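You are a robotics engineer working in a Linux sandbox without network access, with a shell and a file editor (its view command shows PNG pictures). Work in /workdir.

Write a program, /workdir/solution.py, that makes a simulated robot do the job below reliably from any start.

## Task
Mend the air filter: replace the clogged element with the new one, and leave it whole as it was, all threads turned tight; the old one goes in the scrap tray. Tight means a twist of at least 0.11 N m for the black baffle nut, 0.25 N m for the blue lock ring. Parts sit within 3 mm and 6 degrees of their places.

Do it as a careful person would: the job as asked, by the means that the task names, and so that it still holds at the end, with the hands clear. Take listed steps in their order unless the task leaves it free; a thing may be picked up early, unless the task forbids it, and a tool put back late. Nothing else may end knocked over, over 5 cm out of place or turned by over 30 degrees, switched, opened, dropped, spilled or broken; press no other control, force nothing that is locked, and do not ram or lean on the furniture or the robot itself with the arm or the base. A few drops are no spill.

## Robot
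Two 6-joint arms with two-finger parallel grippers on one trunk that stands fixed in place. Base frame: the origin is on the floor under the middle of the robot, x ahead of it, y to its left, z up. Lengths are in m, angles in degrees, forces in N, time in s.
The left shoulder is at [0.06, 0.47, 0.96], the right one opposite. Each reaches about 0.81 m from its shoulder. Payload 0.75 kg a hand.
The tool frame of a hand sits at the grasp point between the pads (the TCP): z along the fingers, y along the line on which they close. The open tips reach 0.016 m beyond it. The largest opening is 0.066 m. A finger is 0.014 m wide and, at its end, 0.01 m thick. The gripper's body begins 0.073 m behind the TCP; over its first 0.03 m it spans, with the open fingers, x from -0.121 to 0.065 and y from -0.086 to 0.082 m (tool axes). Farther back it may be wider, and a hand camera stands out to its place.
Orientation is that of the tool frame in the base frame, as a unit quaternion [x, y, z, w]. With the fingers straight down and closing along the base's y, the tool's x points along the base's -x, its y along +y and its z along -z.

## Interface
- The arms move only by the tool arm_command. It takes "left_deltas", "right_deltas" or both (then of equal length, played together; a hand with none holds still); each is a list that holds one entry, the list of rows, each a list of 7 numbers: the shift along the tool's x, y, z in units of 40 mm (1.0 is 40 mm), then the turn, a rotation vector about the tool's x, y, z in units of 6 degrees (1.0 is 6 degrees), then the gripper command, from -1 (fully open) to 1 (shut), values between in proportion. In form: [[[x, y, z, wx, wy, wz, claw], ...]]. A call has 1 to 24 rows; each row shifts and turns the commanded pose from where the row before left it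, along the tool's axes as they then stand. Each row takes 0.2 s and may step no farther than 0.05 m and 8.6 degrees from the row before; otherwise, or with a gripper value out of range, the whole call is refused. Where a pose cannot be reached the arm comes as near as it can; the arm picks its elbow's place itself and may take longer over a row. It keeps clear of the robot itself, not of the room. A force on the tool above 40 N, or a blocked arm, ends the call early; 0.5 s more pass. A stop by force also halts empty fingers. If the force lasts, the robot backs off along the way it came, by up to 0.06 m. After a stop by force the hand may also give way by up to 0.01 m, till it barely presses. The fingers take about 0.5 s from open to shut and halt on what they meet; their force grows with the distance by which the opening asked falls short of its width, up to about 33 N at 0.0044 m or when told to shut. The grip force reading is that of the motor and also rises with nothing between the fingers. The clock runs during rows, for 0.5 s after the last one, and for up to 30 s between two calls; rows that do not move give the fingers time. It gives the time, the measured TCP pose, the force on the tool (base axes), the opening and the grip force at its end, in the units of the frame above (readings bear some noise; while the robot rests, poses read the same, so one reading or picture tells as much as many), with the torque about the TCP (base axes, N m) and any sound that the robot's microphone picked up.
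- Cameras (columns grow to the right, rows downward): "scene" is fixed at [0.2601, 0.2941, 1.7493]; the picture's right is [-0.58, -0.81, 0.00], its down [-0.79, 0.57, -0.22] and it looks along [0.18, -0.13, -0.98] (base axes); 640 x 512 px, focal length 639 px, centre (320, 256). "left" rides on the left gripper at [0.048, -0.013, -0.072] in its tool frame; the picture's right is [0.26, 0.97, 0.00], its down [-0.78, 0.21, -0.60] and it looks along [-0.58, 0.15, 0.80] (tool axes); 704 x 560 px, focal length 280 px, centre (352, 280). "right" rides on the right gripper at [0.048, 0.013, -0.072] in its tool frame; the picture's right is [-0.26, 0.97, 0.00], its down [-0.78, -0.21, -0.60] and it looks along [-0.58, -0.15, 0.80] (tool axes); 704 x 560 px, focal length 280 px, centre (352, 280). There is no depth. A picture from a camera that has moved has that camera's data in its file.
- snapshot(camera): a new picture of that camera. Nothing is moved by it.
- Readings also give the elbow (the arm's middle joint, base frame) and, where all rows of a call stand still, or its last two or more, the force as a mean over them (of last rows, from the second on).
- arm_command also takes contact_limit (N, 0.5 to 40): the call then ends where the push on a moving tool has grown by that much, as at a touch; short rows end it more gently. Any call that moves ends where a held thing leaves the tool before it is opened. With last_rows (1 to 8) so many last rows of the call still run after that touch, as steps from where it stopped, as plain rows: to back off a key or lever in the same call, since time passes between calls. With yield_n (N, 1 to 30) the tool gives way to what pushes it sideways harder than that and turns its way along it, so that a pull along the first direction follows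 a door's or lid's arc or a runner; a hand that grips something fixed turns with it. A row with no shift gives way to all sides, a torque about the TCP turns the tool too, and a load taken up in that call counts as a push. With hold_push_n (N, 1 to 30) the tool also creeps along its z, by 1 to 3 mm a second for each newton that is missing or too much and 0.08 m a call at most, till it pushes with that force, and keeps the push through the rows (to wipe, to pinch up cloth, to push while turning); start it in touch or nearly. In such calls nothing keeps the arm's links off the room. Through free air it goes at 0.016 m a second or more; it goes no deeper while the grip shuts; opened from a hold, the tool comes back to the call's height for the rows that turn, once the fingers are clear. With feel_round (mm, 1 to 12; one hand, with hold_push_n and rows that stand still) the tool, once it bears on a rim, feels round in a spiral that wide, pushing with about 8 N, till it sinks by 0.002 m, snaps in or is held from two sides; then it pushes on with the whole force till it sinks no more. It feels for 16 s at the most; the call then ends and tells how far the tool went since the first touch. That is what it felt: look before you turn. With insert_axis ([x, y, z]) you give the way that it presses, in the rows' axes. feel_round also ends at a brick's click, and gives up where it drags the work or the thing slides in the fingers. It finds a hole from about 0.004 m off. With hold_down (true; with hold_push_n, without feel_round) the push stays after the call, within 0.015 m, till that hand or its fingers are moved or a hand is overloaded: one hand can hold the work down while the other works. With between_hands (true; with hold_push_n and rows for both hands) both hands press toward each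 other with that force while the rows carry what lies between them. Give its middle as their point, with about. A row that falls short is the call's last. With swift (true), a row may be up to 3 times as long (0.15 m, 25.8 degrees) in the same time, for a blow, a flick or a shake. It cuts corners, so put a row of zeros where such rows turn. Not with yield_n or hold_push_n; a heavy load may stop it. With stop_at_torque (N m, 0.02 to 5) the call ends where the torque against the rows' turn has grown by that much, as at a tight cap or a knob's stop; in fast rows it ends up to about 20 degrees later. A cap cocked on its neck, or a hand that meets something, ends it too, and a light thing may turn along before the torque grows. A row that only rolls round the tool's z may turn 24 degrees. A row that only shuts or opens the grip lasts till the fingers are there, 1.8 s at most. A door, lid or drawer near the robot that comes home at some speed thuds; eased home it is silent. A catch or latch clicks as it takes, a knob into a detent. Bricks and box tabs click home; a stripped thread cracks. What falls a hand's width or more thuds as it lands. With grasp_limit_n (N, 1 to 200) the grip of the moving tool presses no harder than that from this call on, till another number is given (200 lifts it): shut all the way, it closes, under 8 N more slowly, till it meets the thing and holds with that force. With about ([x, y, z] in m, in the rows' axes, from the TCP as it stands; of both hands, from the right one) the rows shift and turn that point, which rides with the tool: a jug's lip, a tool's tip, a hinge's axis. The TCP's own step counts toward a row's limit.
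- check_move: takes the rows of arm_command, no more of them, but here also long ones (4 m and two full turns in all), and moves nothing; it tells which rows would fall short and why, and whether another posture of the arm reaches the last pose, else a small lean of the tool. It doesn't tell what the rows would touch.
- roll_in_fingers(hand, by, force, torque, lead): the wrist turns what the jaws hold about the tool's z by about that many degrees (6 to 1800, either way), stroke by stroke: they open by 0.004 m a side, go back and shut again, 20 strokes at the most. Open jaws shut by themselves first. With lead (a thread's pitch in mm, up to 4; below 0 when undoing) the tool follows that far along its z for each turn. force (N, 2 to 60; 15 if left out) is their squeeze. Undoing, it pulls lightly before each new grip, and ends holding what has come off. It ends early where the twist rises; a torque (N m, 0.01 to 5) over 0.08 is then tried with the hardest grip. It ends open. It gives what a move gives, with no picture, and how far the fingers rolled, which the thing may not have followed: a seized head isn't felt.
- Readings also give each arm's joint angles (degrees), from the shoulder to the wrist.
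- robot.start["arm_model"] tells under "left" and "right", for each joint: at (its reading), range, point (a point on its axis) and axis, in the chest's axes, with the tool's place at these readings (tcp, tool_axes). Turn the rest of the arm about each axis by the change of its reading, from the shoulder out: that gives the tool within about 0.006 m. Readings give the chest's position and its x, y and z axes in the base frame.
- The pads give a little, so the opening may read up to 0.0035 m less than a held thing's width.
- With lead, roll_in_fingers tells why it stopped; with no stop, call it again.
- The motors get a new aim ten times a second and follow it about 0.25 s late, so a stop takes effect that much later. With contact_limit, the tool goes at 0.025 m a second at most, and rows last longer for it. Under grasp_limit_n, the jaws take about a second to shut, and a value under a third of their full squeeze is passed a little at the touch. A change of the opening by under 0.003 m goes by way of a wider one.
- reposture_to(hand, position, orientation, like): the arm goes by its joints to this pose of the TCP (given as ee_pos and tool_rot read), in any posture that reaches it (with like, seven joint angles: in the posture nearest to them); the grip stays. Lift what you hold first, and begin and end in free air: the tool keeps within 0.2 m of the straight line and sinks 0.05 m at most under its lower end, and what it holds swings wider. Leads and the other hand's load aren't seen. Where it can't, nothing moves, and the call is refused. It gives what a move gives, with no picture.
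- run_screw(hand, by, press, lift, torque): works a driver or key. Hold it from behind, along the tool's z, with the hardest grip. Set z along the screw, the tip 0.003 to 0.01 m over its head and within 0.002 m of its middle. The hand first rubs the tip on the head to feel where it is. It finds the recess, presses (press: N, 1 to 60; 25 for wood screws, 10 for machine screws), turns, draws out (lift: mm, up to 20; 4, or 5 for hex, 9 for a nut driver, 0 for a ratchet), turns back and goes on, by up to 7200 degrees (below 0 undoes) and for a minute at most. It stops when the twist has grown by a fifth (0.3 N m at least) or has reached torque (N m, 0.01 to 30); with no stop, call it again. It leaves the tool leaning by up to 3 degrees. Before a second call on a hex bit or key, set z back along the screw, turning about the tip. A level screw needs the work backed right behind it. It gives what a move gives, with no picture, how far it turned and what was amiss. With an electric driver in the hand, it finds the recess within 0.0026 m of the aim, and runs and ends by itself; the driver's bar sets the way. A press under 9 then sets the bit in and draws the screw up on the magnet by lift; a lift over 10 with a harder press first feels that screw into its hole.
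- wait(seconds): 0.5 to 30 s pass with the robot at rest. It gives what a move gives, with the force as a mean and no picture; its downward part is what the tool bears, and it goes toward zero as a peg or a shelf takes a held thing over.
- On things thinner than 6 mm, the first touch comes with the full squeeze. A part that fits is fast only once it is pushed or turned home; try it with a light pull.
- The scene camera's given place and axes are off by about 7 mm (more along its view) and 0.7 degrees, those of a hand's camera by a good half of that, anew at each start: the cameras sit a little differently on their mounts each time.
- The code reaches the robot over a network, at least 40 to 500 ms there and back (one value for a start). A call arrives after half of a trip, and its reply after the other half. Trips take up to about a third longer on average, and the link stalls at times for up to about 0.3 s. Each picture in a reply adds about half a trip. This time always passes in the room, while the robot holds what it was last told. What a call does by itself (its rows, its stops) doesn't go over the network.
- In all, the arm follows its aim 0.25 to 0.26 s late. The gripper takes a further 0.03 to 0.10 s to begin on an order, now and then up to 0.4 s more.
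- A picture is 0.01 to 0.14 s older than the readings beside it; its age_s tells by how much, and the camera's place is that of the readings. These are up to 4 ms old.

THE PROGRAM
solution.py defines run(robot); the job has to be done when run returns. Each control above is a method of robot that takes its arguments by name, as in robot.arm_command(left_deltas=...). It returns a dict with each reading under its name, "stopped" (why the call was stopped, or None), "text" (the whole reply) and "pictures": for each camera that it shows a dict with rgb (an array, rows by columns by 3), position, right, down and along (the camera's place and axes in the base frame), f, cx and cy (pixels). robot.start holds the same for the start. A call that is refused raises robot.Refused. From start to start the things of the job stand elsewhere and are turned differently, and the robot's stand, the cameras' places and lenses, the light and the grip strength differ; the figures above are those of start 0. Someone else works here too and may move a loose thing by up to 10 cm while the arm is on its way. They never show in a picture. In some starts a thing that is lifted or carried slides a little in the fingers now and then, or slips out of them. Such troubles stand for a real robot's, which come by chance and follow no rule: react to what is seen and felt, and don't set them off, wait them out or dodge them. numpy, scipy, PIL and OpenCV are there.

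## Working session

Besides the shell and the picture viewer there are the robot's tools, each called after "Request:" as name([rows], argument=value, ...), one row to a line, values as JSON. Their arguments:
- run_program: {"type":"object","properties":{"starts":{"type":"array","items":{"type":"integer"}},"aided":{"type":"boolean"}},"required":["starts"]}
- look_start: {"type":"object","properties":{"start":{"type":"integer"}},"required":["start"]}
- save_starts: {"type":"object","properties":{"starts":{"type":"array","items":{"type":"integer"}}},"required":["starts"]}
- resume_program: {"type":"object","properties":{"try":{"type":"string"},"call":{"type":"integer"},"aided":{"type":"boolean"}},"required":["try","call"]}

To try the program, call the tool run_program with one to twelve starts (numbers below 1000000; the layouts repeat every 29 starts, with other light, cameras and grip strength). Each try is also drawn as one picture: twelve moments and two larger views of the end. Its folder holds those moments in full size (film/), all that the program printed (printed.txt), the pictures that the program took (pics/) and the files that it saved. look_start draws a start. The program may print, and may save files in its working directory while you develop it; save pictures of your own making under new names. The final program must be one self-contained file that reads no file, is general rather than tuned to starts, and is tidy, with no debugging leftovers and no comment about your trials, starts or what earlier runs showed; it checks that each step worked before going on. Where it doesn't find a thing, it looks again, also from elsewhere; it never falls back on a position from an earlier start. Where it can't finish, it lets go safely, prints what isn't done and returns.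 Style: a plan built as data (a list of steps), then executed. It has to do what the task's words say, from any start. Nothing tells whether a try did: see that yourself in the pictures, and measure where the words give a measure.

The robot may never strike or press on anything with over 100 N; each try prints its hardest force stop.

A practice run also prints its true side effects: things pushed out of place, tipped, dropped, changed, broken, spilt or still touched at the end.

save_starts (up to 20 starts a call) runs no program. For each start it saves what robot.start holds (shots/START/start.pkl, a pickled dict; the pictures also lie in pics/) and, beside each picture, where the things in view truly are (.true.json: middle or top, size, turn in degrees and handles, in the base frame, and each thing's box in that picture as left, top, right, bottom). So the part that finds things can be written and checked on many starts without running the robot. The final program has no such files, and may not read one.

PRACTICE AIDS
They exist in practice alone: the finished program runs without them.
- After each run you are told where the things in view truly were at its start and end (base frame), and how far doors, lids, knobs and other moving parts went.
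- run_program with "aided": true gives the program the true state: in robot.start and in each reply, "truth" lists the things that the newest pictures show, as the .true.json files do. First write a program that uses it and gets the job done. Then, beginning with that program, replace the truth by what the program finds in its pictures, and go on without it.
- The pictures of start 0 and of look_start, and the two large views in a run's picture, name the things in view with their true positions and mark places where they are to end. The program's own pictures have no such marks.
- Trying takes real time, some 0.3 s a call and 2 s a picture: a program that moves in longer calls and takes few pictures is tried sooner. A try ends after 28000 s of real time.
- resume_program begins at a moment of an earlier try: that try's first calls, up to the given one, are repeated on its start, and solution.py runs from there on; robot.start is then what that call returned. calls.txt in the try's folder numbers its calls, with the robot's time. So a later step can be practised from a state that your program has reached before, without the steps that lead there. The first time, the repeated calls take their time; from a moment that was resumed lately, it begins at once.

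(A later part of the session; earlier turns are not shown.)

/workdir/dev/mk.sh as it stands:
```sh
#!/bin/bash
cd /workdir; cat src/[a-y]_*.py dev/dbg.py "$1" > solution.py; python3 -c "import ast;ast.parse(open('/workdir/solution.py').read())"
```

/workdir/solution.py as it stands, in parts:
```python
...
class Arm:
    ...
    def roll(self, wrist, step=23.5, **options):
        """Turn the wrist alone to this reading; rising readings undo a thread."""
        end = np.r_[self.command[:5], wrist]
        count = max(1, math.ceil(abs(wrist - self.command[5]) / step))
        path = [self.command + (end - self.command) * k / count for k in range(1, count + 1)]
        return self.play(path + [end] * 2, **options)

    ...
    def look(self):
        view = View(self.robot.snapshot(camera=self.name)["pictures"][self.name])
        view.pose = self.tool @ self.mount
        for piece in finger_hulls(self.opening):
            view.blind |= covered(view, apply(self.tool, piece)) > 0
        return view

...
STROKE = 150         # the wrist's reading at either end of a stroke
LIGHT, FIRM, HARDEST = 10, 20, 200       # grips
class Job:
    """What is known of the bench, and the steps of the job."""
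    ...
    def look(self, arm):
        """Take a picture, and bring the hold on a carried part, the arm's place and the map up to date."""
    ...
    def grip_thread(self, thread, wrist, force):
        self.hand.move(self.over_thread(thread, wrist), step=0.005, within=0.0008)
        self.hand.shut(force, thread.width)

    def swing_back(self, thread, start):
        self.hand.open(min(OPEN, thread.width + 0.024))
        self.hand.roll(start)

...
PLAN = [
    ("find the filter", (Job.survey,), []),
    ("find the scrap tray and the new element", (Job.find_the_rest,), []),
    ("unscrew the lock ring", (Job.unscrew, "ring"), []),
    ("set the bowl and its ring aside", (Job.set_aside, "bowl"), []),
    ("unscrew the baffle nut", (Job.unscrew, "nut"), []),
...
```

View /tmp/ends.png

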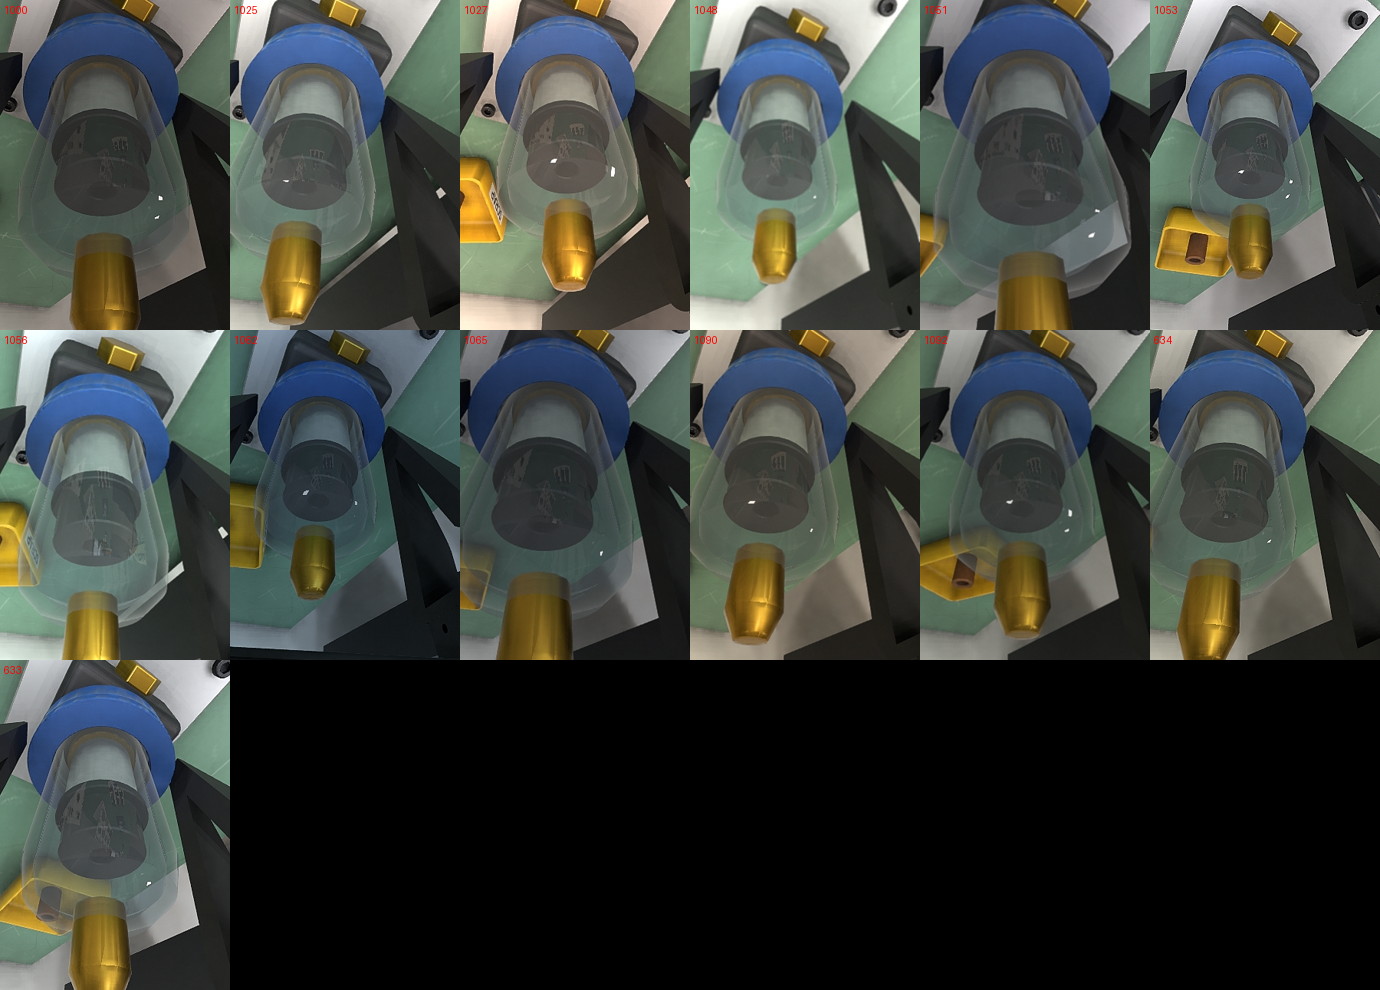

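Request:
run_program(starts=[636,637,638,639,640,641,642,643,644,645,646,647])

```text
start 636: the program ran to its end; ended at 882 s after 519 calls; force stops 0; side effects: none; picture: runs/056_start636/film.png
truly, at the start (base frame, m): yellow swirl ring middle [0.465, 0.08, 0.796], turned -90.0 degrees; new element middle [0.542, -0.233, 0.755], turned -125.0 degrees; clear filter bowl middle [0.465, 0.08, 0.831], turned -90.0 degrees; black baffle nut middle [0.465, 0.08, 0.836], turned -90.0 degrees; blue lock ring middle [0.465, 0.08, 0.797], turned -90.0 degrees; clogged element middle [0.465, 0.08, 0.814], turned -90.0 degrees; filter scrap top [0.433, 0.295, 0.744], turned -120.0 degrees; scrap tray middle [0.433, 0.295, 0.754], turned -120.0 degrees
truly, at the end (base frame, m): yellow swirl ring middle [0.465, 0.08, 0.796], turned -90.0 degrees; new element middle [0.465, 0.08, 0.814], turned -126.0 degrees; clear filter bowl middle [0.465, 0.08, 0.831], turned -90.0 degrees; black baffle nut middle [0.465, 0.08, 0.836], turned 39.0 degrees; blue lock ring middle [0.465, 0.08, 0.797], turned 134.0 degrees; clogged element middle [0.434, 0.296, 0.759], turned -75.0 degrees; filter scrap top [0.433, 0.295, 0.744], turned -120.0 degrees; green abrasive flap middle [0.431, -0.494, 0.766], turned 0.0 degrees; blue abrasive flap middle [0.431, -0.54, 0.766], turned 0.0 degrees; blue abrasive flap middle [0.495, -0.494, 0.766], turned 0.0 degrees; scrap tray middle [0.433, 0.295, 0.754], turned -120.0 degrees; red abrasive flap middle [0.431, -0.586, 0.766], turned 0.0 degrees; red abrasive flap middle [0.495, -0.54, 0.766], turned 0.0 degrees; cream flap holder middle [0.495, -0.54, 0.747], turned -90.0 degrees; red abrasive flap middle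 [0.559, -0.494, 0.766], turned 0.0 degrees; green abrasive flap middle [0.495, -0.586, 0.766], turned 0.0 degrees
The filter is mended and the clogged element is in the scrap tray.

start 637: the program ran to its end; ended at 752 s after 439 calls; force stops 0; side effects: none; picture: runs/056_start637/film.png
truly, at the start (base frame, m): yellow swirl ring middle [0.465, 0.13, 0.796], turned -90.0 degrees; new element middle [0.349, 0.058, 0.755], turned -68.0 degrees; clear filter bowl middle [0.465, 0.13, 0.831], turned -90.0 degrees; black baffle nut middle [0.465, 0.13, 0.836], turned -90.0 degrees; blue lock ring middle [0.465, 0.13, 0.797], turned -90.0 degrees; clogged element middle [0.465, 0.13, 0.814], turned -90.0 degrees; filter scrap top [0.395, 0.355, 0.744], turned -76.0 degrees; scrap tray middle [0.395, 0.355, 0.754], turned -76.0 degrees
truly, at the end (base frame, m): new element middle [0.465, 0.13, 0.814], turned -68.0 degrees; clear filter bowl middle [0.466, 0.13, 0.831], turned -91.0 degrees; black baffle nut middle [0.465, 0.13, 0.836], turned 74.0 degrees; blue lock ring middle [0.465, 0.13, 0.797], turned 81.0 degrees; clogged element middle [0.396, 0.354, 0.759], turned -60.0 degrees; filter scrap top [0.396, 0.355, 0.744], turned -76.0 degrees; green abrasive flap middle [0.431, -0.444, 0.766], turned 0.0 degrees; blue abrasive flap middle [0.431, -0.49, 0.766], turned 0.0 degrees; scrap tray middle [0.396, 0.355, 0.754], turned -76.0 degrees; blue abrasive flap middle [0.495, -0.444, 0.766], turned 0.0 degrees; red abrasive flap middle [0.431, -0.536, 0.766], turned 0.0 degrees; red abrasive flap middle [0.495, -0.49, 0.766], turned 0.0 degrees; green abrasive flap middle [0.495, -0.536, 0.766], turned 0.0 degrees; cream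 flap holder middle [0.495, -0.49, 0.747], turned -90.0 degrees; red abrasive flap middle [0.559, -0.444, 0.766], turned 0.0 degrees; blue abrasive flap middle [0.559, -0.49, 0.766], turned 0.0 degrees
The filter is mended and the clogged element is in the scrap tray.

start 638: the program ran to its end; ended at 1007 s after 502 calls; force stops 0; side effects: none; picture: runs/056_start638/film.png
truly, at the start (base frame, m): new element middle [0.45, -0.128, 0.755], turned -66.0 degrees; clear filter bowl middle [0.515, 0.13, 0.831], turned -90.0 degrees; black baffle nut middle [0.515, 0.13, 0.836], turned -90.0 degrees; blue lock ring middle [0.515, 0.13, 0.797], turned -90.0 degrees; clogged element middle [0.515, 0.13, 0.814], turned -90.0 degrees; filter scrap top [0.526, 0.359, 0.744], turned -104.0 degrees; scrap tray middle [0.526, 0.359, 0.754], turned -104.0 degrees
truly, at the end (base frame, m): new element middle [0.515, 0.13, 0.814], turned -66.0 degrees; clear filter bowl middle [0.515, 0.13, 0.831], turned -89.0 degrees; black baffle nut middle [0.515, 0.13, 0.836], turned 13.0 degrees; blue lock ring middle [0.515, 0.13, 0.797], turned 79.0 degrees; clogged element middle [0.527, 0.358, 0.759], turned -45.0 degrees; filter scrap top [0.527, 0.359, 0.744], turned -104.0 degrees; green abrasive flap middle [0.481, -0.444, 0.766], turned 0.0 degrees; blue abrasive flap middle [0.481, -0.49, 0.766], turned 0.0 degrees; red abrasive flap middle [0.481, -0.536, 0.766], turned 0.0 degrees; blue abrasive flap middle [0.545, -0.444, 0.766], turned 0.0 degrees; scrap tray middle [0.527, 0.359, 0.754], turned -104.0 degrees; red abrasive flap middle [0.545, -0.49, 0.766], turned 0.0 degrees; cream flap holder middle [0.545, -0.49, 0.747], turned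 -90.0 degrees; red abrasive flap middle [0.609, -0.444, 0.766], turned 0.0 degrees; blue abrasive flap middle [0.609, -0.49, 0.766], turned 0.0 degrees; green abrasive flap middle [0.609, -0.536, 0.766], turned 0.0 degrees
The filter is mended and the clogged element is in the scrap tray.

start 639: the program ran to its end; ended at 831 s after 455 calls; force stops 0; side effects: none; picture: runs/056_start639/film.png
truly, at the start (base frame, m): yellow swirl ring middle [0.415, 0.08, 0.796], turned -90.0 degrees; new element middle [0.521, -0.148, 0.755], turned -175.0 degrees; clear filter bowl middle [0.415, 0.08, 0.831], turned -90.0 degrees; black baffle nut middle [0.415, 0.08, 0.836], turned -90.0 degrees; blue lock ring middle [0.415, 0.08, 0.797], turned -90.0 degrees; clogged element middle [0.415, 0.08, 0.814], turned -90.0 degrees; filter scrap top [0.378, 0.295, 0.744], turned -73.0 degrees; scrap tray middle [0.378, 0.295, 0.754], turned -73.0 degrees; leaflet middle [0.659, 0.03, 0.873], turned -89.0 degrees
truly, at the end (base frame, m): yellow swirl ring middle [0.415, 0.08, 0.796], turned -90.0 degrees; new element middle [0.416, 0.08, 0.814], turned -132.0 degrees; clear filter bowl middle [0.415, 0.079, 0.831], turned -91.0 degrees; black baffle nut middle [0.415, 0.08, 0.836], turned 54.0 degrees; blue lock ring middle [0.415, 0.08, 0.797], turned 133.0 degrees; clogged element middle [0.38, 0.293, 0.759], turned -60.0 degrees; filter scrap top [0.378, 0.295, 0.744], turned -73.0 degrees; green abrasive flap middle [0.381, -0.494, 0.766], turned 0.0 degrees; blue abrasive flap middle [0.445, -0.494, 0.766], turned 0.0 degrees; blue abrasive flap middle [0.381, -0.54, 0.766], turned 0.0 degrees; scrap tray middle [0.378, 0.295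, 0.754], turned -73.0 degrees; red abrasive flap middle [0.445, -0.54, 0.766], turned 0.0 degrees; red abrasive flap middle [0.381, -0.586, 0.766], turned 0.0 degrees; red abrasive flap middle [0.509, -0.494, 0.766], turned 0.0 degrees; cream flap holder middle [0.445, -0.54, 0.747], turned -90.0 degrees; green abrasive flap middle [0.445, -0.586, 0.766], turned 0.0 degrees
The filter is mended and the clogged element is in the scrap tray.

start 640: the program ran to its end; ended at 780 s after 434 calls; force stops 0; side effects: none; picture: runs/056_start640/film.png
truly, at the start (base frame, m): yellow swirl ring middle [0.465, 0.08, 0.796], turned -90.0 degrees; new element middle [0.349, 0.185, 0.755], turned -29.0 degrees; clear filter bowl middle [0.465, 0.08, 0.831], turned -90.0 degrees; black baffle nut middle [0.465, 0.08, 0.836], turned -90.0 degrees; blue lock ring middle [0.465, 0.08, 0.797], turned -90.0 degrees; clogged element middle [0.465, 0.08, 0.814], turned -90.0 degrees; filter scrap top [0.407, 0.304, 0.744], turned -105.0 degrees; red abrasive flap middle [0.431, -0.586, 0.766], turned 0.0 degrees; blue abrasive flap middle [0.431, -0.54, 0.766], turned 0.0 degrees; green abrasive flap middle [0.495, -0.586, 0.766], turned 0.0 degrees; green abrasive flap middle [0.431, -0.494, 0.766], turned 0.0 degrees; red abrasive flap middle [0.495, -0.54, 0.766], turned 0.0 degrees; blue abrasive flap middle [0.495, -0.494, 0.766], turned 0.0 degrees; cream flap holder middle [0.495, -0.54, 0.747], turned -90.0 degrees; scrap tray middle [0.407, 0.304, 0.754], turned -105.0 degrees; green abrasive flap middle [0.559, -0.586, 0.766], turned 0.0 degrees
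truly, at the end (base frame, m): new element middle [0.465, 0.08, 0.814], turned -29.0 degrees; clear filter bowl middle [0.465, 0.081, 0.831], turned -91.0 degrees; black baffle nut middle [0.465, 0.08, 0.836], turned 74.0 degrees; blue lock ring middle [0.465, 0.08, 0.797], turned 146.0 degrees; clogged element middle [0.409, 0.303, 0.759], turned -75.0 degrees; filter scrap top [0.407, 0.304, 0.744], turned -105.0 degrees; green abrasive flap middle [0.431, -0.494, 0.766], turned 0.0 degrees; scrap tray middle [0.407, 0.304, 0.754], turned -105.0 degrees; blue abrasive flap middle [0.431, -0.54, 0.766], turned 0.0 degrees; blue abrasive flap middle [0.495, -0.494, 0.766], turned 0.0 degrees; red abrasive flap middle [0.495, -0.54, 0.766], turned 0.0 degrees; red abrasive flap middle [0.431, -0.586, 0.766], turned 0.0 degrees; cream flap holder middle [0.495, -0.54, 0.747], turned -90.0 degrees; red abrasive flap middle [0.559, -0.494, 0.766], turned 0.0 degrees; green abrasive flap middle [0.495, -0.586, 0.766], turned 0.0 degrees; blue abrasive flap middle [0.559, -0.54, 0.766], turned 0.0 degrees
The filter is mended and the clogged element is in the scrap tray.

start 641: the program ran to its end; ended at 854 s after 440 calls; force stops 0; side effects: none; picture: runs/056_start641/film.png
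truly, at the start (base frame, m): yellow swirl ring middle [0.465, 0.13, 0.796], turned -90.0 degrees; new element middle [0.353, -0.074, 0.755], turned -121.0 degrees; clear filter bowl middle [0.465, 0.13, 0.831], turned -90.0 degrees; black baffle nut middle [0.465, 0.13, 0.836], turned -90.0 degrees; blue lock ring middle [0.465, 0.13, 0.797], turned -90.0 degrees; clogged element middle [0.465, 0.13, 0.814], turned -90.0 degrees; filter scrap top [0.371, 0.384, 0.744], turned -84.0 degrees; scrap tray middle [0.371, 0.384, 0.754], turned -84.0 degrees
truly, at the end (base frame, m): new element middle [0.465, 0.13, 0.814], turned -121.0 degrees; clear filter bowl middle [0.465, 0.13, 0.831], turned -91.0 degrees; black baffle nut middle [0.465, 0.13, 0.836], turned 15.0 degrees; blue lock ring middle [0.465, 0.13, 0.797], turned 66.0 degrees; clogged element middle [0.371, 0.382, 0.759], turned -60.0 degrees; filter scrap top [0.371, 0.384, 0.744], turned -84.0 degrees; green abrasive flap middle [0.431, -0.444, 0.766], turned 0.0 degrees; scrap tray middle [0.371, 0.384, 0.754], turned -84.0 degrees; blue abrasive flap middle [0.431, -0.49, 0.766], turned 0.0 degrees; blue abrasive flap middle [0.495, -0.444, 0.766], turned 0.0 degrees; red abrasive flap middle [0.431, -0.536, 0.766], turned 0.0 degrees; red abrasive flap middle [0.495, -0.49, 0.766], turned 0.0 degrees; green abrasive flap middle [0.495, -0.536, 0.766], turned 0.0 degrees; cream flap holder middle [0.495, -0.49, 0.747], turned -90.0 degrees; red abrasive flap middle [0.559, -0.444, 0.766], turned 0.0 degrees; blue abrasive flap middle [0.559, -0.49, 0.766], turned 0.0 degrees
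The filter is mended and the clogged element is in the scrap tray.

start 642: the program ran to its end; ended at 838 s after 486 calls; force stops 0; side effects: none; picture: runs/056_start642/film.png
truly, at the start (base frame, m): yellow swirl ring middle [0.415, 0.08, 0.796], turned -90.0 degrees; new element middle [0.466, -0.185, 0.755], turned -86.0 degrees; clear filter bowl middle [0.415, 0.08, 0.831], turned -90.0 degrees; black baffle nut middle [0.415, 0.08, 0.836], turned -90.0 degrees; blue lock ring middle [0.415, 0.08, 0.797], turned -90.0 degrees; clogged element middle [0.415, 0.08, 0.814], turned -90.0 degrees; filter scrap top [0.531, 0.337, 0.744], turned -91.0 degrees
truly, at the end (base frame, m): new element middle [0.415, 0.08, 0.814], turned -86.0 degrees; clear filter bowl middle [0.415, 0.08, 0.831], turned -90.0 degrees; black baffle nut middle [0.415, 0.08, 0.836], turned 47.0 degrees; blue lock ring middle [0.415, 0.08, 0.797], turned 127.0 degrees; clogged element middle [0.534, 0.337, 0.759], turned -59.0 degrees; filter scrap top [0.531, 0.337, 0.744], turned -91.0 degrees; green abrasive flap middle [0.381, -0.494, 0.766], turned 0.0 degrees; blue abrasive flap middle [0.445, -0.494, 0.766], turned 0.0 degrees; blue abrasive flap middle [0.381, -0.54, 0.766], turned 0.0 degrees; red abrasive flap middle [0.445, -0.54, 0.766], turned 0.0 degrees; red abrasive flap middle [0.509, -0.494, 0.766], turned 0.0 degrees; red abrasive flap middle [0.381, -0.586, 0.766], turned 0.0 degrees; cream flap holder middle [0.445, -0.54, 0.747], turned -90.0 degrees; green abrasive flap middle [0.445, -0.586, 0.766], turned 0.0 degrees; blue abrasive flap middle [0.509, -0.54, 0.766], turned 0.0 degrees; scrap tray middle [0.531, 0.337,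 0.754], turned -91.0 degrees
The filter is mended and the clogged element is in the scrap tray.

start 643: the program ran to its end; ended at 780 s after 435 calls; force stops 0; side effects: none; picture: runs/056_start643/film.png
truly, at the start (base frame, m): yellow swirl ring middle [0.415, 0.08, 0.796], turned -90.0 degrees; new element middle [0.309, -0.058, 0.755], turned 123.0 degrees; clear filter bowl middle [0.415, 0.08, 0.831], turned -90.0 degrees; black baffle nut middle [0.415, 0.08, 0.836], turned -90.0 degrees; blue lock ring middle [0.415, 0.08, 0.797], turned -90.0 degrees; clogged element middle [0.415, 0.08, 0.814], turned -90.0 degrees; filter scrap top [0.378, 0.232, 0.744], turned -83.0 degrees; scrap tray middle [0.378, 0.232, 0.754], turned -83.0 degrees; leaflet middle [0.65, -0.002, 0.873], turned -80.0 degrees
truly, at the end (base frame, m): yellow swirl ring middle [0.415, 0.08, 0.796], turned -90.0 degrees; new element middle [0.415, 0.079, 0.814], turned 124.0 degrees; clear filter bowl middle [0.415, 0.08, 0.831], turned -90.0 degrees; black baffle nut middle [0.415, 0.08, 0.836], turned -10.0 degrees; blue lock ring middle [0.415, 0.08, 0.797], turned 139.0 degrees; clogged element middle [0.382, 0.232, 0.759], turned -75.0 degrees; filter scrap top [0.379, 0.231, 0.744], turned -83.0 degrees; green abrasive flap middle [0.381, -0.494, 0.766], turned 0.0 degrees; blue abrasive flap middle [0.445, -0.494, 0.766], turned 0.0 degrees; blue abrasive flap middle [0.381, -0.54, 0.766], turned 0.0 degrees; red abrasive flap middle [0.445, -0.54, 0.766], turned 0.0 degrees; red abrasive flap middle [0.509, -0.494, 0.766], turned 0.0 degrees; red abrasive flap middle [0.381, -0.586, 0.766], turned 0.0 degrees; cream flap holder middle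 [0.445, -0.54, 0.747], turned -90.0 degrees; scrap tray middle [0.379, 0.231, 0.754], turned -83.0 degrees; green abrasive flap middle [0.445, -0.586, 0.766], turned 0.0 degrees
The filter is mended and the clogged element is in the scrap tray.

start 644: the program ran to its end; ended at 897 s after 483 calls; force stops 0; side effects: none; picture: runs/056_start644/film.png
truly, at the start (base frame, m): yellow swirl ring middle [0.415, 0.08, 0.796], turned -90.0 degrees; new element middle [0.332, -0.055, 0.755], turned 161.0 degrees; clear filter bowl middle [0.415, 0.08, 0.831], turned -90.0 degrees; black baffle nut middle [0.415, 0.08, 0.836], turned -90.0 degrees; blue lock ring middle [0.415, 0.08, 0.797], turned -90.0 degrees; clogged element middle [0.415, 0.08, 0.814], turned -90.0 degrees; filter scrap top [0.466, 0.288, 0.744], turned -84.0 degrees; scrap tray middle [0.466, 0.288, 0.754], turned -84.0 degrees
truly, at the end (base frame, m): yellow swirl ring middle [0.415, 0.08, 0.796], turned -89.0 degrees; new element middle [0.415, 0.08, 0.814], turned 163.0 degrees; clear filter bowl middle [0.415, 0.08, 0.831], turned -91.0 degrees; black baffle nut middle [0.415, 0.08, 0.836], turned -17.0 degrees; blue lock ring middle [0.415, 0.08, 0.797], turned 66.0 degrees; clogged element middle [0.467, 0.285, 0.759], turned -75.0 degrees; filter scrap top [0.466, 0.288, 0.744], turned -84.0 degrees; green abrasive flap middle [0.381, -0.494, 0.766], turned 0.0 degrees; blue abrasive flap middle [0.445, -0.494, 0.766], turned 0.0 degrees; blue abrasive flap middle [0.381, -0.54, 0.766], turned 0.0 degrees; red abrasive flap middle [0.445, -0.54, 0.766], turned 0.0 degrees; red abrasive flap middle [0.509, -0.494, 0.766], turned 0.0 degrees; red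 abrasive flap middle [0.381, -0.586, 0.766], turned 0.0 degrees; cream flap holder middle [0.445, -0.54, 0.747], turned -90.0 degrees; scrap tray middle [0.466, 0.288, 0.754], turned -84.0 degrees; green abrasive flap middle [0.445, -0.586, 0.766], turned 0.0 degrees
The filter is mended and the clogged element is in the scrap tray.

start 645: the program ran to its end; ended at 797 s after 453 calls; force stops 0; side effects: none; picture: runs/056_start645/film.png
truly, at the start (base frame, m): yellow swirl ring middle [0.365, 0.13, 0.796], turned -90.0 degrees; new element middle [0.416, -0.126, 0.755], turned 41.0 degrees; clear filter bowl middle [0.365, 0.13, 0.831], turned -90.0 degrees; black baffle nut middle [0.365, 0.13, 0.836], turned -90.0 degrees; blue lock ring middle [0.365, 0.13, 0.797], turned -90.0 degrees; clogged element middle [0.365, 0.13, 0.814], turned -90.0 degrees; filter scrap top [0.379, 0.403, 0.744], turned -88.0 degrees; scrap tray middle [0.379, 0.403, 0.754], turned -88.0 degrees
truly, at the end (base frame, m): new element middle [0.366, 0.13, 0.814], turned 41.0 degrees; clear filter bowl middle [0.365, 0.13, 0.831], turned -91.0 degrees; black baffle nut middle [0.365, 0.13, 0.836], turned 88.0 degrees; blue lock ring middle [0.365, 0.13, 0.797], turned 95.0 degrees; clogged element middle [0.38, 0.403, 0.759], turned -45.0 degrees; filter scrap top [0.379, 0.403, 0.744], turned -88.0 degrees; green abrasive flap middle [0.331, -0.444, 0.766], turned 0.0 degrees; blue abrasive flap middle [0.395, -0.444, 0.766], turned 0.0 degrees; blue abrasive flap middle [0.331, -0.49, 0.766], turned 0.0 degrees; red abrasive flap middle [0.395, -0.49, 0.766], turned 0.0 degrees; scrap tray middle [0.379, 0.403, 0.754], turned -88.0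 degrees; red abrasive flap middle [0.459, -0.444, 0.766], turned 0.0 degrees; red abrasive flap middle [0.331, -0.536, 0.766], turned 0.0 degrees; blue abrasive flap middle [0.459, -0.49, 0.766], turned 0.0 degrees; green abrasive flap middle [0.395, -0.536, 0.766], turned 0.0 degrees; cream flap holder middle [0.395, -0.49, 0.747], turned -90.0 degrees
The filter is mended and the clogged element is in the scrap tray.

start 646: the program ran to its end; ended at 1046 s after 475 calls; force stops 0; side effects: none; picture: runs/056_start646/film.png
truly, at the start (base frame, m): yellow swirl ring middle [0.415, 0.08, 0.796], turned -90.0 degrees; new element middle [0.354, -0.076, 0.755], turned -37.0 degrees; clear filter bowl middle [0.415, 0.08, 0.831], turned -90.0 degrees; black baffle nut middle [0.415, 0.08, 0.836], turned -90.0 degrees; blue lock ring middle [0.415, 0.08, 0.797], turned -90.0 degrees; clogged element middle [0.415, 0.08, 0.814], turned -90.0 degrees; filter scrap top [0.331, 0.371, 0.744], turned -88.0 degrees; scrap tray middle [0.331, 0.371, 0.754], turned -88.0 degrees; leaflet middle [0.631, 0.037, 0.873], turned -72.0 degrees
truly, at the end (base frame, m): new element middle [0.415, 0.08, 0.814], turned -70.0 degrees; clear filter bowl middle [0.415, 0.08, 0.831], turned -91.0 degrees; black baffle nut middle [0.415, 0.08, 0.836], turned 11.0 degrees; blue lock ring middle [0.415, 0.08, 0.797], turned 141.0 degrees; clogged element middle [0.334, 0.369, 0.759], turned -30.0 degrees; filter scrap top [0.331, 0.371, 0.744], turned -89.0 degrees; scrap tray middle [0.331, 0.371, 0.754], turned -89.0 degrees; green abrasive flap middle [0.381, -0.494, 0.766], turned 0.0 degrees; blue abrasive flap middle [0.445, -0.494, 0.766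], turned 0.0 degrees; blue abrasive flap middle [0.381, -0.54, 0.766], turned 0.0 degrees; red abrasive flap middle [0.445, -0.54, 0.766], turned 0.0 degrees; red abrasive flap middle [0.381, -0.586, 0.766], turned 0.0 degrees; cream flap holder middle [0.445, -0.54, 0.747], turned -90.0 degrees; green abrasive flap middle [0.445, -0.586, 0.766], turned 0.0 degrees; blue abrasive flap middle [0.509, -0.54, 0.766], turned 0.0 degrees; green abrasive flap middle [0.509, -0.586, 0.766], turned 0.0 degrees
The filter is mended and the clogged element is in the scrap tray.

start 647: the program ran to its end; ended at 931 s after 509 calls; force stops 0; side effects: none; picture: runs/056_start647/film.png
truly, at the start (base frame, m): yellow swirl ring middle [0.415, 0.13, 0.796], turned -90.0 degrees; new element middle [0.4, -0.127, 0.755], turned -93.0 degrees; clear filter bowl middle [0.415, 0.13, 0.831], turned -90.0 degrees; black baffle nut middle [0.415, 0.13, 0.836], turned -90.0 degrees; blue lock ring middle [0.415, 0.13, 0.797], turned -90.0 degrees; clogged element middle [0.415, 0.13, 0.814], turned -90.0 degrees; filter scrap top [0.344, 0.374, 0.744], turned -78.0 degrees; scrap tray middle [0.344, 0.374, 0.754], turned -78.0 degrees; leaflet middle [0.682, 0.245, 0.873], turned -111.0 degrees
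truly, at the end (base frame, m): yellow swirl ring middle [0.415, 0.13, 0.796], turned -90.0 degrees; new element middle [0.415, 0.13, 0.814], turned -91.0 degrees; clear filter bowl middle [0.415, 0.131, 0.831], turned -92.0 degrees; black baffle nut middle [0.415, 0.13, 0.836], turned 7.0 degrees; blue lock ring middle [0.415, 0.13, 0.797], turned 134.0 degrees; clogged element middle [0.344, 0.371, 0.759], turned -60.0 degrees; filter scrap top [0.344, 0.373, 0.744], turned -78.0 degrees; green abrasive flap middle [0.381, -0.444, 0.766], turned 0.0 degrees; scrap tray middle [0.344, 0.373, 0.754], turned -78.0 degrees; blue abrasive flap middle [0.381, -0.49, 0.766], turned 0.0 degrees; blue abrasive flap middle [0.445, -0.444, 0.766], turned 0.0 degrees; red abrasive flap middle [0.445, -0.49, 0.766], turned 0.0 degrees; red abrasive flap middle [0.381, -0.536, 0.766], turned 0.0 degrees; green abrasive flap middle [0.445, -0.536, 0.766], turned 0.0 degrees; cream flap holder middle [0.445, -0.49, 0.747], turned -90.0 degrees; red abrasive flap middle [0.509, -0.444, 0.766], turned 0.0 degrees
The filter is mended and the clogged element is in the scrap tray.
```

```bash
cd /workdir; wc -l dev/x*.py dev/dbg.py; cat dev/dbg.py | head -80; grep -l -i "twist\|torque" dev/x*.py; for f in dev/x1.py dev/x12.py; do echo "== $f"; head -30 $f; done
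```

```text
    1 dev/x0.py
    2 dev/x1.py
   57 dev/x10.py
   14 dev/x11.py
   20 dev/x12.py
   14 dev/x2.py
   22 dev/x3.py
   42 dev/x4.py
   66 dev/x5.py
   68 dev/x6.py
   81 dev/x7.py
   72 dev/x8.py
   53 dev/x9.py
   33 dev/xd.py
  109 dev/dbg.py
  654 total

import pickle, time, os
np.set_printoptions(precision=2, suppress=True, linewidth=170)
def mm(v): return np.round(np.asarray(v)*1000,1).tolist()
class D: job=None; calls=0; F=None; log=[]; truth={}; t=0; out=None; step=''
def P(*a):
    D.out=D.out or open('dbg.txt','w'); print(f'{D.t:.0f}/{D.calls}',*a,file=D.out,flush=True)
def state(arm,tag=''):
    T=arm.tool; r=arm.reply; h=arm.name
    P(tag,h[0],mm(T[:3,3]),'lean %.1f'%(180-tilt_of(T)),'q6 %.1f'%arm.joints[5],'lag',np.round(arm.command-arm.joints-arm.sag,1).tolist(),'op',mm(arm.opening),r[h+'_grasp_force'],'Tz',r[h+'_ft_torque'][2],(r['stopped'] or '')[:70])
NAMES={'bowl':'blue lock ring','baffle nut':'black baffle nut','clogged element':'clogged element','new element':'new element'}
def tstr(part):
    t=D.truth.get(NAMES[part.name])
    if not t or D.F is None: return ''
    return f" TRUE {np.round((np.array(t['centre'][:2])-D.F)*1000).tolist()} foot {(t['foot_top_z'][0]-.74)*1000:.0f} tilt {t['tilt']} yaw {t['yaw']}"
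def pstr(p): return 'None' if p is None else f'{mm(p[:3,3])} tilt {tilt_of(p):.1f}'
class Spy:
    def __init__(s,robot): s.r=robot; s.start=robot.start; s.Refused=robot.Refused; s.see(robot.start)
    def see(s,r):
        D.t=r.get('time',D.t)
        if r.get('truth'):
            D.truth={t['name']:t for t in r['truth']}
            if D.F is None and 'yellow swirl ring' in D.truth: D.F=np.array(D.truth['yellow swirl ring']['centre'][:2])
        for l in r['text'].split('\n'):
            if not l.startswith(('left_','right_','chest','time')) and 'stopped' not in l and l.strip() and 'truth' not in l and 'picture' not in l and 'taken' not in l and 'joints allow' not in l and 'stops so far' not in l: P('   text:',l[:150])
        return r
    def __getattr__(s,n):
        def call(**k):
            D.calls+=1; return s.see(getattr(s.r,n)(**k))
        return call
def hook(cls,name,after):
    f=getattr(cls,name)
    def g(self,*a,**k):
        try: r=f(self,*a,**k)
        except Trouble as e:
            if not getattr(e,'told',0): P('TROUBLE in',name,e); e.told=1
            raise
        after(self,r,*a,**k); return r
    g.__name__=name; setattr(cls,name,g); return g
def _look(job,v,arm):
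    D.log.append(dict(tag=f'{D.t:.0f} {D.step[:22]}',pose=v.pose.copy(),tool=arm.tool,mount=arm.mount,opening=arm.opening,f=v.f,centre=v.centre,blind=np.packbits(v.blind),hand=arm.name,rgb=cv2.imencode('.jpg',v.rgb,[1,96])[1].tobytes(),hold=arm.hold if arm.load else None,load=arm.load and arm.load.name,F=D.F,truth={n:t for n,t in D.truth.items() if n in (*NAMES.values(),'clear filter bowl','scrap tray')}))
    if not arm.placed and 'ring' not in D.step and 'nut' not in D.step: pass
_place=Arm.place_by
def place_by(arm,*a):
    was=arm.tool[:3,3]; r=_place(arm,*a); jump=arm.tool[:3,3]-was
    if norm(jump)>.002: P(f'  #{len(D.log)} jump',mm(jump))
    return r
Arm.place_by=place_by
hook(Job,'look',_look)
hook(Job,'measure_hold',lambda job,r,arm,v:P(f'  #{len(D.log)} hold',mm(arm.hold[:3,3]),'%.1f'%math.degrees(math.atan2(arm.hold[0,2],-arm.hold[2,2])),'s %.2f'%r,'at',pstr(arm.load.pose),tstr(arm.load)))
hook(Job,'sight',lambda job,r,v,part:P(f'  #{len(D.log)-1} sight',part.name,r,pstr(part.pose),tstr(part)))
hook(Job,'sight_tray',lambda job,r,v:P(f'  #{len(D.log)-1} tray',r,job.tray))
hook(Job,'thread_height',lambda job,r,t:P(f'  #{len(D.log)-1} height',mm(r),tstr(t.part)))
hook(Job,'press',lambda job,r,arm,tool,d:state(arm,f'  press aim {mm(tool[:3,3])}'))
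hook(Job,'pick',lambda job,r,arm,part,tool:P(' pick',part.name,arm.name,bool(arm.load),mm(tool[:3,3]),'yaw %.0f lean %.0f'%(yaw_of(tool),180-tilt_of(tool))))
hook(Job,'plan_place',lambda job,r,*a:P('  place cost %.1f'%r[0],pstr(r[2]),'yaw %.0f lean %.0f'%(yaw_of(r[1]),180-tilt_of(r[1]))))
hook(Arm,'shut',lambda arm,r,*a:state(arm,'   shut'))
D.tw=[]
hook(Arm,'twist',lambda arm,r:D.tw.append(r))
def _tight(job,r,t): P('  tighten',r,D.tw); D.tw=[]
hook(Job,'tighten',_tight)
hook(Arm,'roll',lambda arm,r,*a,**k:None if r else state(arm,'  stroke stop'))
hook(Job,'recover',lambda job,r:P(' recovered'))
hook(Arm,'move',lambda *a,**k:None)
_play=Arm.play
def play(arm,*a,**k):
    try: return _play(arm,*a,**k)
    except Trouble as e: state(arm,'  STOP'); raise
Arm.play=play
hook(Arm,'find_mount',lambda arm,r:P('  mount',arm.name,r,mm(arm.mount[:3,3])))
def _step(words,f,k):
    def g(job,*a):
        D.job=job; D.step=words
        for arm in job.arms: arm.robot=None
        rb=job.robot; job.robot=None
        pickle.dump(dict(job={n:v for n,v in job.__dict__.items() if n in('tray','rim','free','blocked')},hand=job.arms.index(job.hand),parts={n:p.pose for n,p in job.parts.items()},more={n:(p.rest,p.turn) for n,p in job.parts.items()},seats={n:(t.seat,t.gauged) for n,t in job.threads.items()},
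            arms=[{n:v for n,v in arm.__dict__.items() if n not in('robot','fit','load','reply','move')} for arm in job.arms],F=D.F,calls=D.calls),open(f'step{k}.pkl' if not os.path.exists(f'step{k}.pkl') else f'step{k}_{D.calls}.pkl','wb'))
        job.robot=rb
        for arm in job.arms: arm.robot=rb
        P('STEP',k,words,'real %.0f'%(time.time()-D.t0))
dev/x2.py
dev/x5.py
dev/x6.py
== dev/x1.py

del PLAN[9:]
== dev/x12.py

# the nut is left on or beside the plate without the program knowing where
def exp(job):
    part,arm=job.parts['nut'],job.hand
    rng=np.random.default_rng(int(abs(arm.state[9])*1000))
    spots=[(0,.056,.008),(0,-.056,.008),(0,.09,0),(0,-.09,0),(-.068,0,0),(.068,0,0),(-.068,.04,0),(-.068,-.04,0),(.02,.054,.008)]
    done=0
    for k in rng.permutation(len(spots)):
        if not carry_out(job,'fetch',(lambda job:job.fetch(part),),[]): P('FETCH FAILED'); return
        P('FETCHED',tstr(part))
        if done==5: return
        try: option=job.plan_place(arm,[(0,np.array(spots[k])+.004*UP)])
        except Trouble: P('SKIP',spots[k]); continue
        job.travel(arm,option[1]); job.look(arm); arm.move(raised(option[1],.02),step=.015); arm.move(option[1],step=.005,within=.001); job.withdraw(arm,part)
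        job.robot.snapshot(camera=arm.name); P('PLACED',spots[k],tstr(part)); done+=1
        job.rise(arm,arm.tool); part.pose=standing(part.rest*UP); part.lost=True
        carry_out(job,'recover',(Job.recover,),[])
Job.exp=exp
PLAN[5:]=[('exp',(exp,),[])]
ATTEMPTS=2
```

```bash
cd /workdir; sed -n 80,109p dev/dbg.py; cat > dev/x13.py <<'EOF'

# measure the twist needed to break each tightened thread loose again
def probe(job,key):
    t,arm=job.threads[key],job.hand
    arm.roll(40); base=[]
    for _ in range(8): arm.roll(arm.command[5]+2.5); base.append(arm.reply[arm.name+'_ft_torque'][2])
    back=[]
    for _ in range(8): arm.roll(arm.command[5]-2.5); back.append(arm.reply[arm.name+'_ft_torque'][2])
    job.look(arm); job.grip_thread(t,40,HARDEST); tw=[]
    for _ in range(26): arm.roll(arm.command[5]+1.5); tw.append(arm.reply[arm.name+'_ft_torque'][2])
    print(key,'free undo',base[-4:],'free tighten',back[-4:],'undoing',tw)
    job.swing_back(t,STROKE)
Job.probe=probe
PLAN.insert(12,('probe ring',(probe,'ring'),[]))
PLAN.insert(10,('probe nut',(probe,'nut'),[]))
del PLAN[14:]
EOF
bash dev/mk.sh dev/x13.py; tail -3 solution.py
```

```text
        P('STEP',k,words,'real %.0f'%(time.time()-D.t0))
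        try: return getattr(job,f.__name__)(*a)
        except Trouble as e:
            if not getattr(e,'told',0): P('TROUBLE',e)
            raise
    return g
RESUME=None
_run=run; _init=Job.__init__
def _resumed(job,robot):
    if RESUME:
        st=pickle.load(open(f'/workdir/runs/{RESUME[0]}/step{RESUME[1]}.pkl','rb')); now=robot.start
        robot.start=pickle.load(open(f'/workdir/runs/{RESUME[0]}/start.pkl','rb')); _init(job,robot)
        job.__dict__.update(st['job']); job.hand=job.arms[st['hand']]; D.F=st['F']; D.calls=st['calls']
        for n,p in st['parts'].items(): job.parts[n].pose=p
        for n,p in st.get('more',{}).items(): job.parts[n].rest,job.parts[n].turn=p
        for n,p in st.get('seats',{}).items(): job.threads[n].seat,job.threads[n].gauged=p
        for arm,a in zip(job.arms,st['arms']): arm.__dict__.update(a); arm.read(now)
    else: _init(job,robot)
    pickle.dump(robot.start,open('start.pkl','wb'))
Job.__init__=_resumed
def run(robot):
    D.t0=time.time()
    def nothing(job): pass
    Job.nothing=nothing
    PLAN.append(('end',(nothing,),[]))
    PLAN[:]=[(w,(_step(w,f,k),*a),rep) for k,(w,(f,*a),rep) in enumerate(PLAN)]
    if RESUME: del PLAN[:int(str(RESUME[1]).split('_')[0])]
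    try: _run(Spy(robot))
    finally:
        pickle.dump(D.log,open('log.pkl','wb')); P({n:(t['centre'],t['tilt']) for n,t in D.truth.items() if n in NAMES.values()}); P('END real %.0f'%(time.time()-D.t0))
PLAN.insert(12,('probe ring',(probe,'ring'),[]))
PLAN.insert(10,('probe nut',(probe,'nut'),[]))
del PLAN[14:]
```

Request:
run_program(starts=[640,641,644,646], aided=true)

```text
start 640: the program ran to its end; ended at 893 s after 528 calls; force stops 0; side effects: none; picture: runs/057_start640/film.png
truly, at the start (base frame, m): yellow swirl ring middle [0.465, 0.08, 0.796], turned -90.0 degrees; new element middle [0.349, 0.185, 0.755], turned -29.0 degrees; clear filter bowl middle [0.465, 0.08, 0.831], turned -90.0 degrees; black baffle nut middle [0.465, 0.08, 0.836], turned -90.0 degrees; blue lock ring middle [0.465, 0.08, 0.797], turned -90.0 degrees; clogged element middle [0.465, 0.08, 0.814], turned -90.0 degrees; filter scrap top [0.407, 0.304, 0.744], turned -105.0 degrees; red abrasive flap middle [0.431, -0.586, 0.766], turned 0.0 degrees; blue abrasive flap middle [0.431, -0.54, 0.766], turned 0.0 degrees; green abrasive flap middle [0.495, -0.586, 0.766], turned 0.0 degrees; green abrasive flap middle [0.431, -0.494, 0.766], turned 0.0 degrees; red abrasive flap middle [0.495, -0.54, 0.766], turned 0.0 degrees; blue abrasive flap middle [0.495, -0.494, 0.766], turned 0.0 degrees; cream flap holder middle [0.495, -0.54, 0.747], turned -90.0 degrees; scrap tray middle [0.407, 0.304, 0.754], turned -105.0 degrees; green abrasive flap middle [0.559, -0.586, 0.766], turned 0.0 degrees
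truly, at the end (base frame, m): yellow swirl ring middle [0.465, 0.08, 0.796], turned -90.0 degrees; new element middle [0.465, 0.08, 0.814], turned -29.0 degrees; clear filter bowl middle [0.465, 0.08, 0.831], turned -90.0 degrees; black baffle nut middle [0.465, 0.08, 0.836], turned 104.0 degrees; blue lock ring middle [0.465, 0.08, 0.797], turned -173.0 degrees; clogged element middle [0.407, 0.304, 0.759], turned -75.0 degrees; filter scrap top [0.407, 0.304, 0.744], turned -105.0 degrees; scrap tray middle [0.407, 0.304, 0.754], turned -105.0 degrees; green abrasive flap middle [0.431, -0.494, 0.766], turned 0.0 degrees; blue abrasive flap middle [0.431, -0.54, 0.766], turned 0.0 degrees; blue abrasive flap middle [0.495, -0.494, 0.766], turned 0.0 degrees; red abrasive flap middle [0.495, -0.54, 0.766], turned 0.0 degrees; red abrasive flap middle [0.431, -0.586, 0.766], turned 0.0 degrees; cream flap holder middle [0.495, -0.54, 0.747], turned -90.0 degrees; red abrasive flap middle [0.559, -0.494, 0.766], turned 0.0 degrees; green abrasive flap middle [0.495, -0.586, 0.766], turned 0.0 degrees
nut free undo [-0.03, -0.04, -0.04, -0.01] free tighten [0.03, 0.04, 0.04, 0.0] undoing [-0.15, -0.1, -0.08, -0.08, -0.06, -0.1, -0.04, -0.12, -0.1, -0.21, -0.22, -0.27, -0.24, -0.21, -0.19, -0.19, -0.23, -0.15, -0.15, -0.18, -0.14, -0.11, -0.13, -0.13, -0.09, -0.11]
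ring free undo [-0.03, -0.04, -0.04, -0.06] free tighten [0.04, 0.02, 0.05, 0.06] undoing [-0.4, -0.54, -0.41, -0.32, -0.33, -0.25, -0.23, -0.2, -0.13, -0.01, -0.14, -0.11, -0.05, -0.11, -0.14, -0.11, -0.14, -0.03, -0.01, -0.09, -0.13, -0.02, -0.11, -0.09, -0.02, -0.11]
The filter is mended and the clogged element is in the scrap tray.

start 641: the program ran to its end; ended at 1047 s after 587 calls; force stops 0; side effects: none; picture: runs/057_start641/film.png
truly, at the start (base frame, m): yellow swirl ring middle [0.465, 0.13, 0.796], turned -90.0 degrees; new element middle [0.353, -0.074, 0.755], turned -121.0 degrees; clear filter bowl middle [0.465, 0.13, 0.831], turned -90.0 degrees; black baffle nut middle [0.465, 0.13, 0.836], turned -90.0 degrees; blue lock ring middle [0.465, 0.13, 0.797], turned -90.0 degrees; clogged element middle [0.465, 0.13, 0.814], turned -90.0 degrees; filter scrap top [0.371, 0.384, 0.744], turned -84.0 degrees; scrap tray middle [0.371, 0.384, 0.754], turned -84.0 degrees
truly, at the end (base frame, m): yellow swirl ring middle [0.465, 0.13, 0.796], turned -89.0 degrees; new element middle [0.465, 0.13, 0.814], turned -121.0 degrees; clear filter bowl middle [0.465, 0.129, 0.831], turned -91.0 degrees; black baffle nut middle [0.465, 0.13, 0.836], turned 0.0 degrees; blue lock ring middle [0.465, 0.13, 0.797], turned 162.0 degrees; clogged element middle [0.372, 0.383, 0.759], turned -60.0 degrees; filter scrap top [0.371, 0.384, 0.744], turned -84.0 degrees; green abrasive flap middle [0.431, -0.444, 0.766], turned 0.0 degrees; scrap tray middle [0.371, 0.384, 0.754], turned -84.0 degrees; blue abrasive flap middle [0.431, -0.49, 0.766], turned 0.0 degrees; blue abrasive flap middle [0.495, -0.444, 0.766],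 turned 0.0 degrees; red abrasive flap middle [0.431, -0.536, 0.766], turned 0.0 degrees; red abrasive flap middle [0.495, -0.49, 0.766], turned 0.0 degrees; leaflet middle [0.792, 0.104, 0.873], turned -74.0 degrees; green abrasive flap middle [0.495, -0.536, 0.766], turned 0.0 degrees; cream flap holder middle [0.495, -0.49, 0.747], turned -90.0 degrees
nut free undo [0.0, -0.02, 0.01, 0.01] free tighten [0.05, 0.07, 0.04, 0.1] undoing [-0.19, -0.22, -0.17, -0.1, -0.11, -0.13, -0.06, -0.05, -0.08, -0.12, -0.17, -0.19, -0.28, -0.26, -0.23, -0.22, -0.15, -0.24, -0.23, -0.16, -0.2, -0.12, -0.16, -0.14, -0.15, -0.15]
ring free undo [0.0, 0.01, -0.09, -0.01] free tighten [0.07, 0.1, 0.07, 0.08] undoing [-0.39, -0.48, -0.43, -0.41, -0.37, -0.31, -0.24, -0.08, -0.11, -0.1, -0.1, -0.02, -0.08, -0.05, -0.09, -0.1, -0.06, -0.01, -0.1, -0.11, -0.07, -0.15, -0.1, -0.02, -0.1, -0.08]
The filter is mended and the clogged element is in the scrap tray.

start 644: the program ran to its end; ended at 970 s after 555 calls; force stops 0; side effects: none; picture: runs/057_start644/film.png
truly, at the start (base frame, m): yellow swirl ring middle [0.415, 0.08, 0.796], turned -90.0 degrees; new element middle [0.332, -0.055, 0.755], turned 161.0 degrees; clear filter bowl middle [0.415, 0.08, 0.831], turned -90.0 degrees; black baffle nut middle [0.415, 0.08, 0.836], turned -90.0 degrees; blue lock ring middle [0.415, 0.08, 0.797], turned -90.0 degrees; clogged element middle [0.415, 0.08, 0.814], turned -90.0 degrees; filter scrap top [0.466, 0.288, 0.744], turned -84.0 degrees; scrap tray middle [0.466, 0.288, 0.754], turned -84.0 degrees
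truly, at the end (base frame, m): yellow swirl ring middle [0.415, 0.08, 0.796], turned -90.0 degrees; new element middle [0.415, 0.08, 0.814], turned 162.0 degrees; clear filter bowl middle [0.415, 0.08, 0.831], turned -91.0 degrees; black baffle nut middle [0.415, 0.08, 0.836], turned 66.0 degrees; blue lock ring middle [0.415, 0.08, 0.797], turned -132.0 degrees; clogged element middle [0.466, 0.287, 0.759], turned -75.0 degrees; filter scrap top [0.466, 0.288, 0.744], turned -84.0 degrees; scrap tray middle [0.466, 0.288, 0.754], turned -84.0 degrees; green abrasive flap middle [0.381, -0.494, 0.766], turned 0.0 degrees; blue abrasive flap middle [0.445, -0.494, 0.766], turned 0.0 degrees; blue abrasive flap middle [0.381, -0.54, 0.766], turned 0.0 degrees; red abrasive flap middle [0.445, -0.54, 0.766], turned 0.0 degrees; leaflet middle [0.713, 0.204, 0.873], turned -69.0 degrees; red abrasive flap middle [0.381, -0.586, 0.766], turned 0.0 degrees; red abrasive flap middle [0.509, -0.494, 0.766], turned 0.0 degrees; cream flap holder middle [0.445, -0.54, 0.747], turned -90.0 degrees
nut free undo [0.02, 0.0, -0.08, -0.01] free tighten [0.02, 0.05, 0.04, 0.01] undoing [-0.26, -0.2, -0.22, -0.16, -0.14, -0.12, -0.09, -0.13, -0.09, -0.11, -0.17, -0.19, -0.2, -0.23, -0.2, -0.22, -0.16, -0.17, -0.13, -0.18, -0.16, -0.15, -0.1, -0.02, -0.06, -0.13]
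ring free undo [-0.02, -0.07, -0.08, -0.02] free tighten [0.0, 0.06, -0.02, 0.0] undoing [-0.35, -0.55, -0.43, -0.41, -0.27, -0.31, -0.25, -0.21, -0.12, -0.17, -0.08, -0.04, -0.11, -0.07, -0.13, -0.14, -0.02, -0.1, -0.04, -0.03, -0.12, -0.04, -0.12, -0.08, -0.09, -0.01]
The filter is mended and the clogged element is in the scrap tray.

start 646: the program ran to its end; ended at 1343 s after 652 calls; force stops 0; side effects: none; picture: runs/057_start646/film.png
truly, at the start (base frame, m): yellow swirl ring middle [0.415, 0.08, 0.796], turned -90.0 degrees; new element middle [0.354, -0.076, 0.755], turned -37.0 degrees; clear filter bowl middle [0.415, 0.08, 0.831], turned -90.0 degrees; black baffle nut middle [0.415, 0.08, 0.836], turned -90.0 degrees; blue lock ring middle [0.415, 0.08, 0.797], turned -90.0 degrees; clogged element middle [0.415, 0.08, 0.814], turned -90.0 degrees; filter scrap top [0.331, 0.371, 0.744], turned -88.0 degrees; scrap tray middle [0.331, 0.371, 0.754], turned -88.0 degrees; leaflet middle [0.631, 0.037, 0.873], turned -72.0 degrees
truly, at the end (base frame, m): yellow swirl ring middle [0.415, 0.08, 0.796], turned -90.0 degrees; new element middle [0.415, 0.08, 0.814], turned -61.0 degrees; clear filter bowl middle [0.415, 0.08, 0.831], turned -91.0 degrees; black baffle nut middle [0.415, 0.08, 0.836], turned 87.0 degrees; blue lock ring middle [0.415, 0.08, 0.797], turned -122.0 degrees; clogged element middle [0.332, 0.37, 0.759], turned -30.0 degrees; filter scrap top [0.331, 0.371, 0.744], turned -89.0 degrees; leaflet middle [0.631, 0.037, 0.873], turned -72.0 degrees; green abrasive flap middle [0.381, -0.494, 0.766], turned 0.0 degrees; blue abrasive flap middle [0.445, -0.494, 0.766], turned 0.0 degrees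; blue abrasive flap middle [0.381, -0.54, 0.766], turned 0.0 degrees; red abrasive flap middle [0.445, -0.54, 0.766], turned 0.0 degrees; scrap tray middle [0.331, 0.371, 0.754], turned -89.0 degrees; red abrasive flap middle [0.381, -0.586, 0.766], turned 0.0 degrees; cream flap holder middle [0.445, -0.54, 0.747], turned -90.0 degrees; green abrasive flap middle [0.445, -0.586, 0.766], turned 0.0 degrees
nut free undo [-0.03, -0.01, -0.05, -0.02] free tighten [0.01, 0.05, 0.03, 0.03] undoing [-0.28, -0.3, -0.24, -0.27, -0.31, -0.24, -0.18, -0.15, -0.18, -0.14, -0.14, -0.16, -0.13, -0.07, -0.19, -0.06, -0.07, -0.08, -0.05, -0.11, -0.06, 0.0, -0.05, -0.02, 0.0, -0.02]
ring free undo [-0.03, -0.03, -0.07, -0.03] free tighten [0.03, 0.02, 0.09, 0.01] undoing [-0.3, -0.46, -0.4, -0.56, -0.42, -0.42, -0.34, -0.29, -0.19, -0.24, -0.07, -0.16, -0.07, -0.12, -0.11, -0.07, -0.09, -0.11, -0.06, -0.09, -0.07, -0.07, -0.12, -0.1, -0.05, -0.13]
The filter is mended and the clogged element is in the scrap tray.
```

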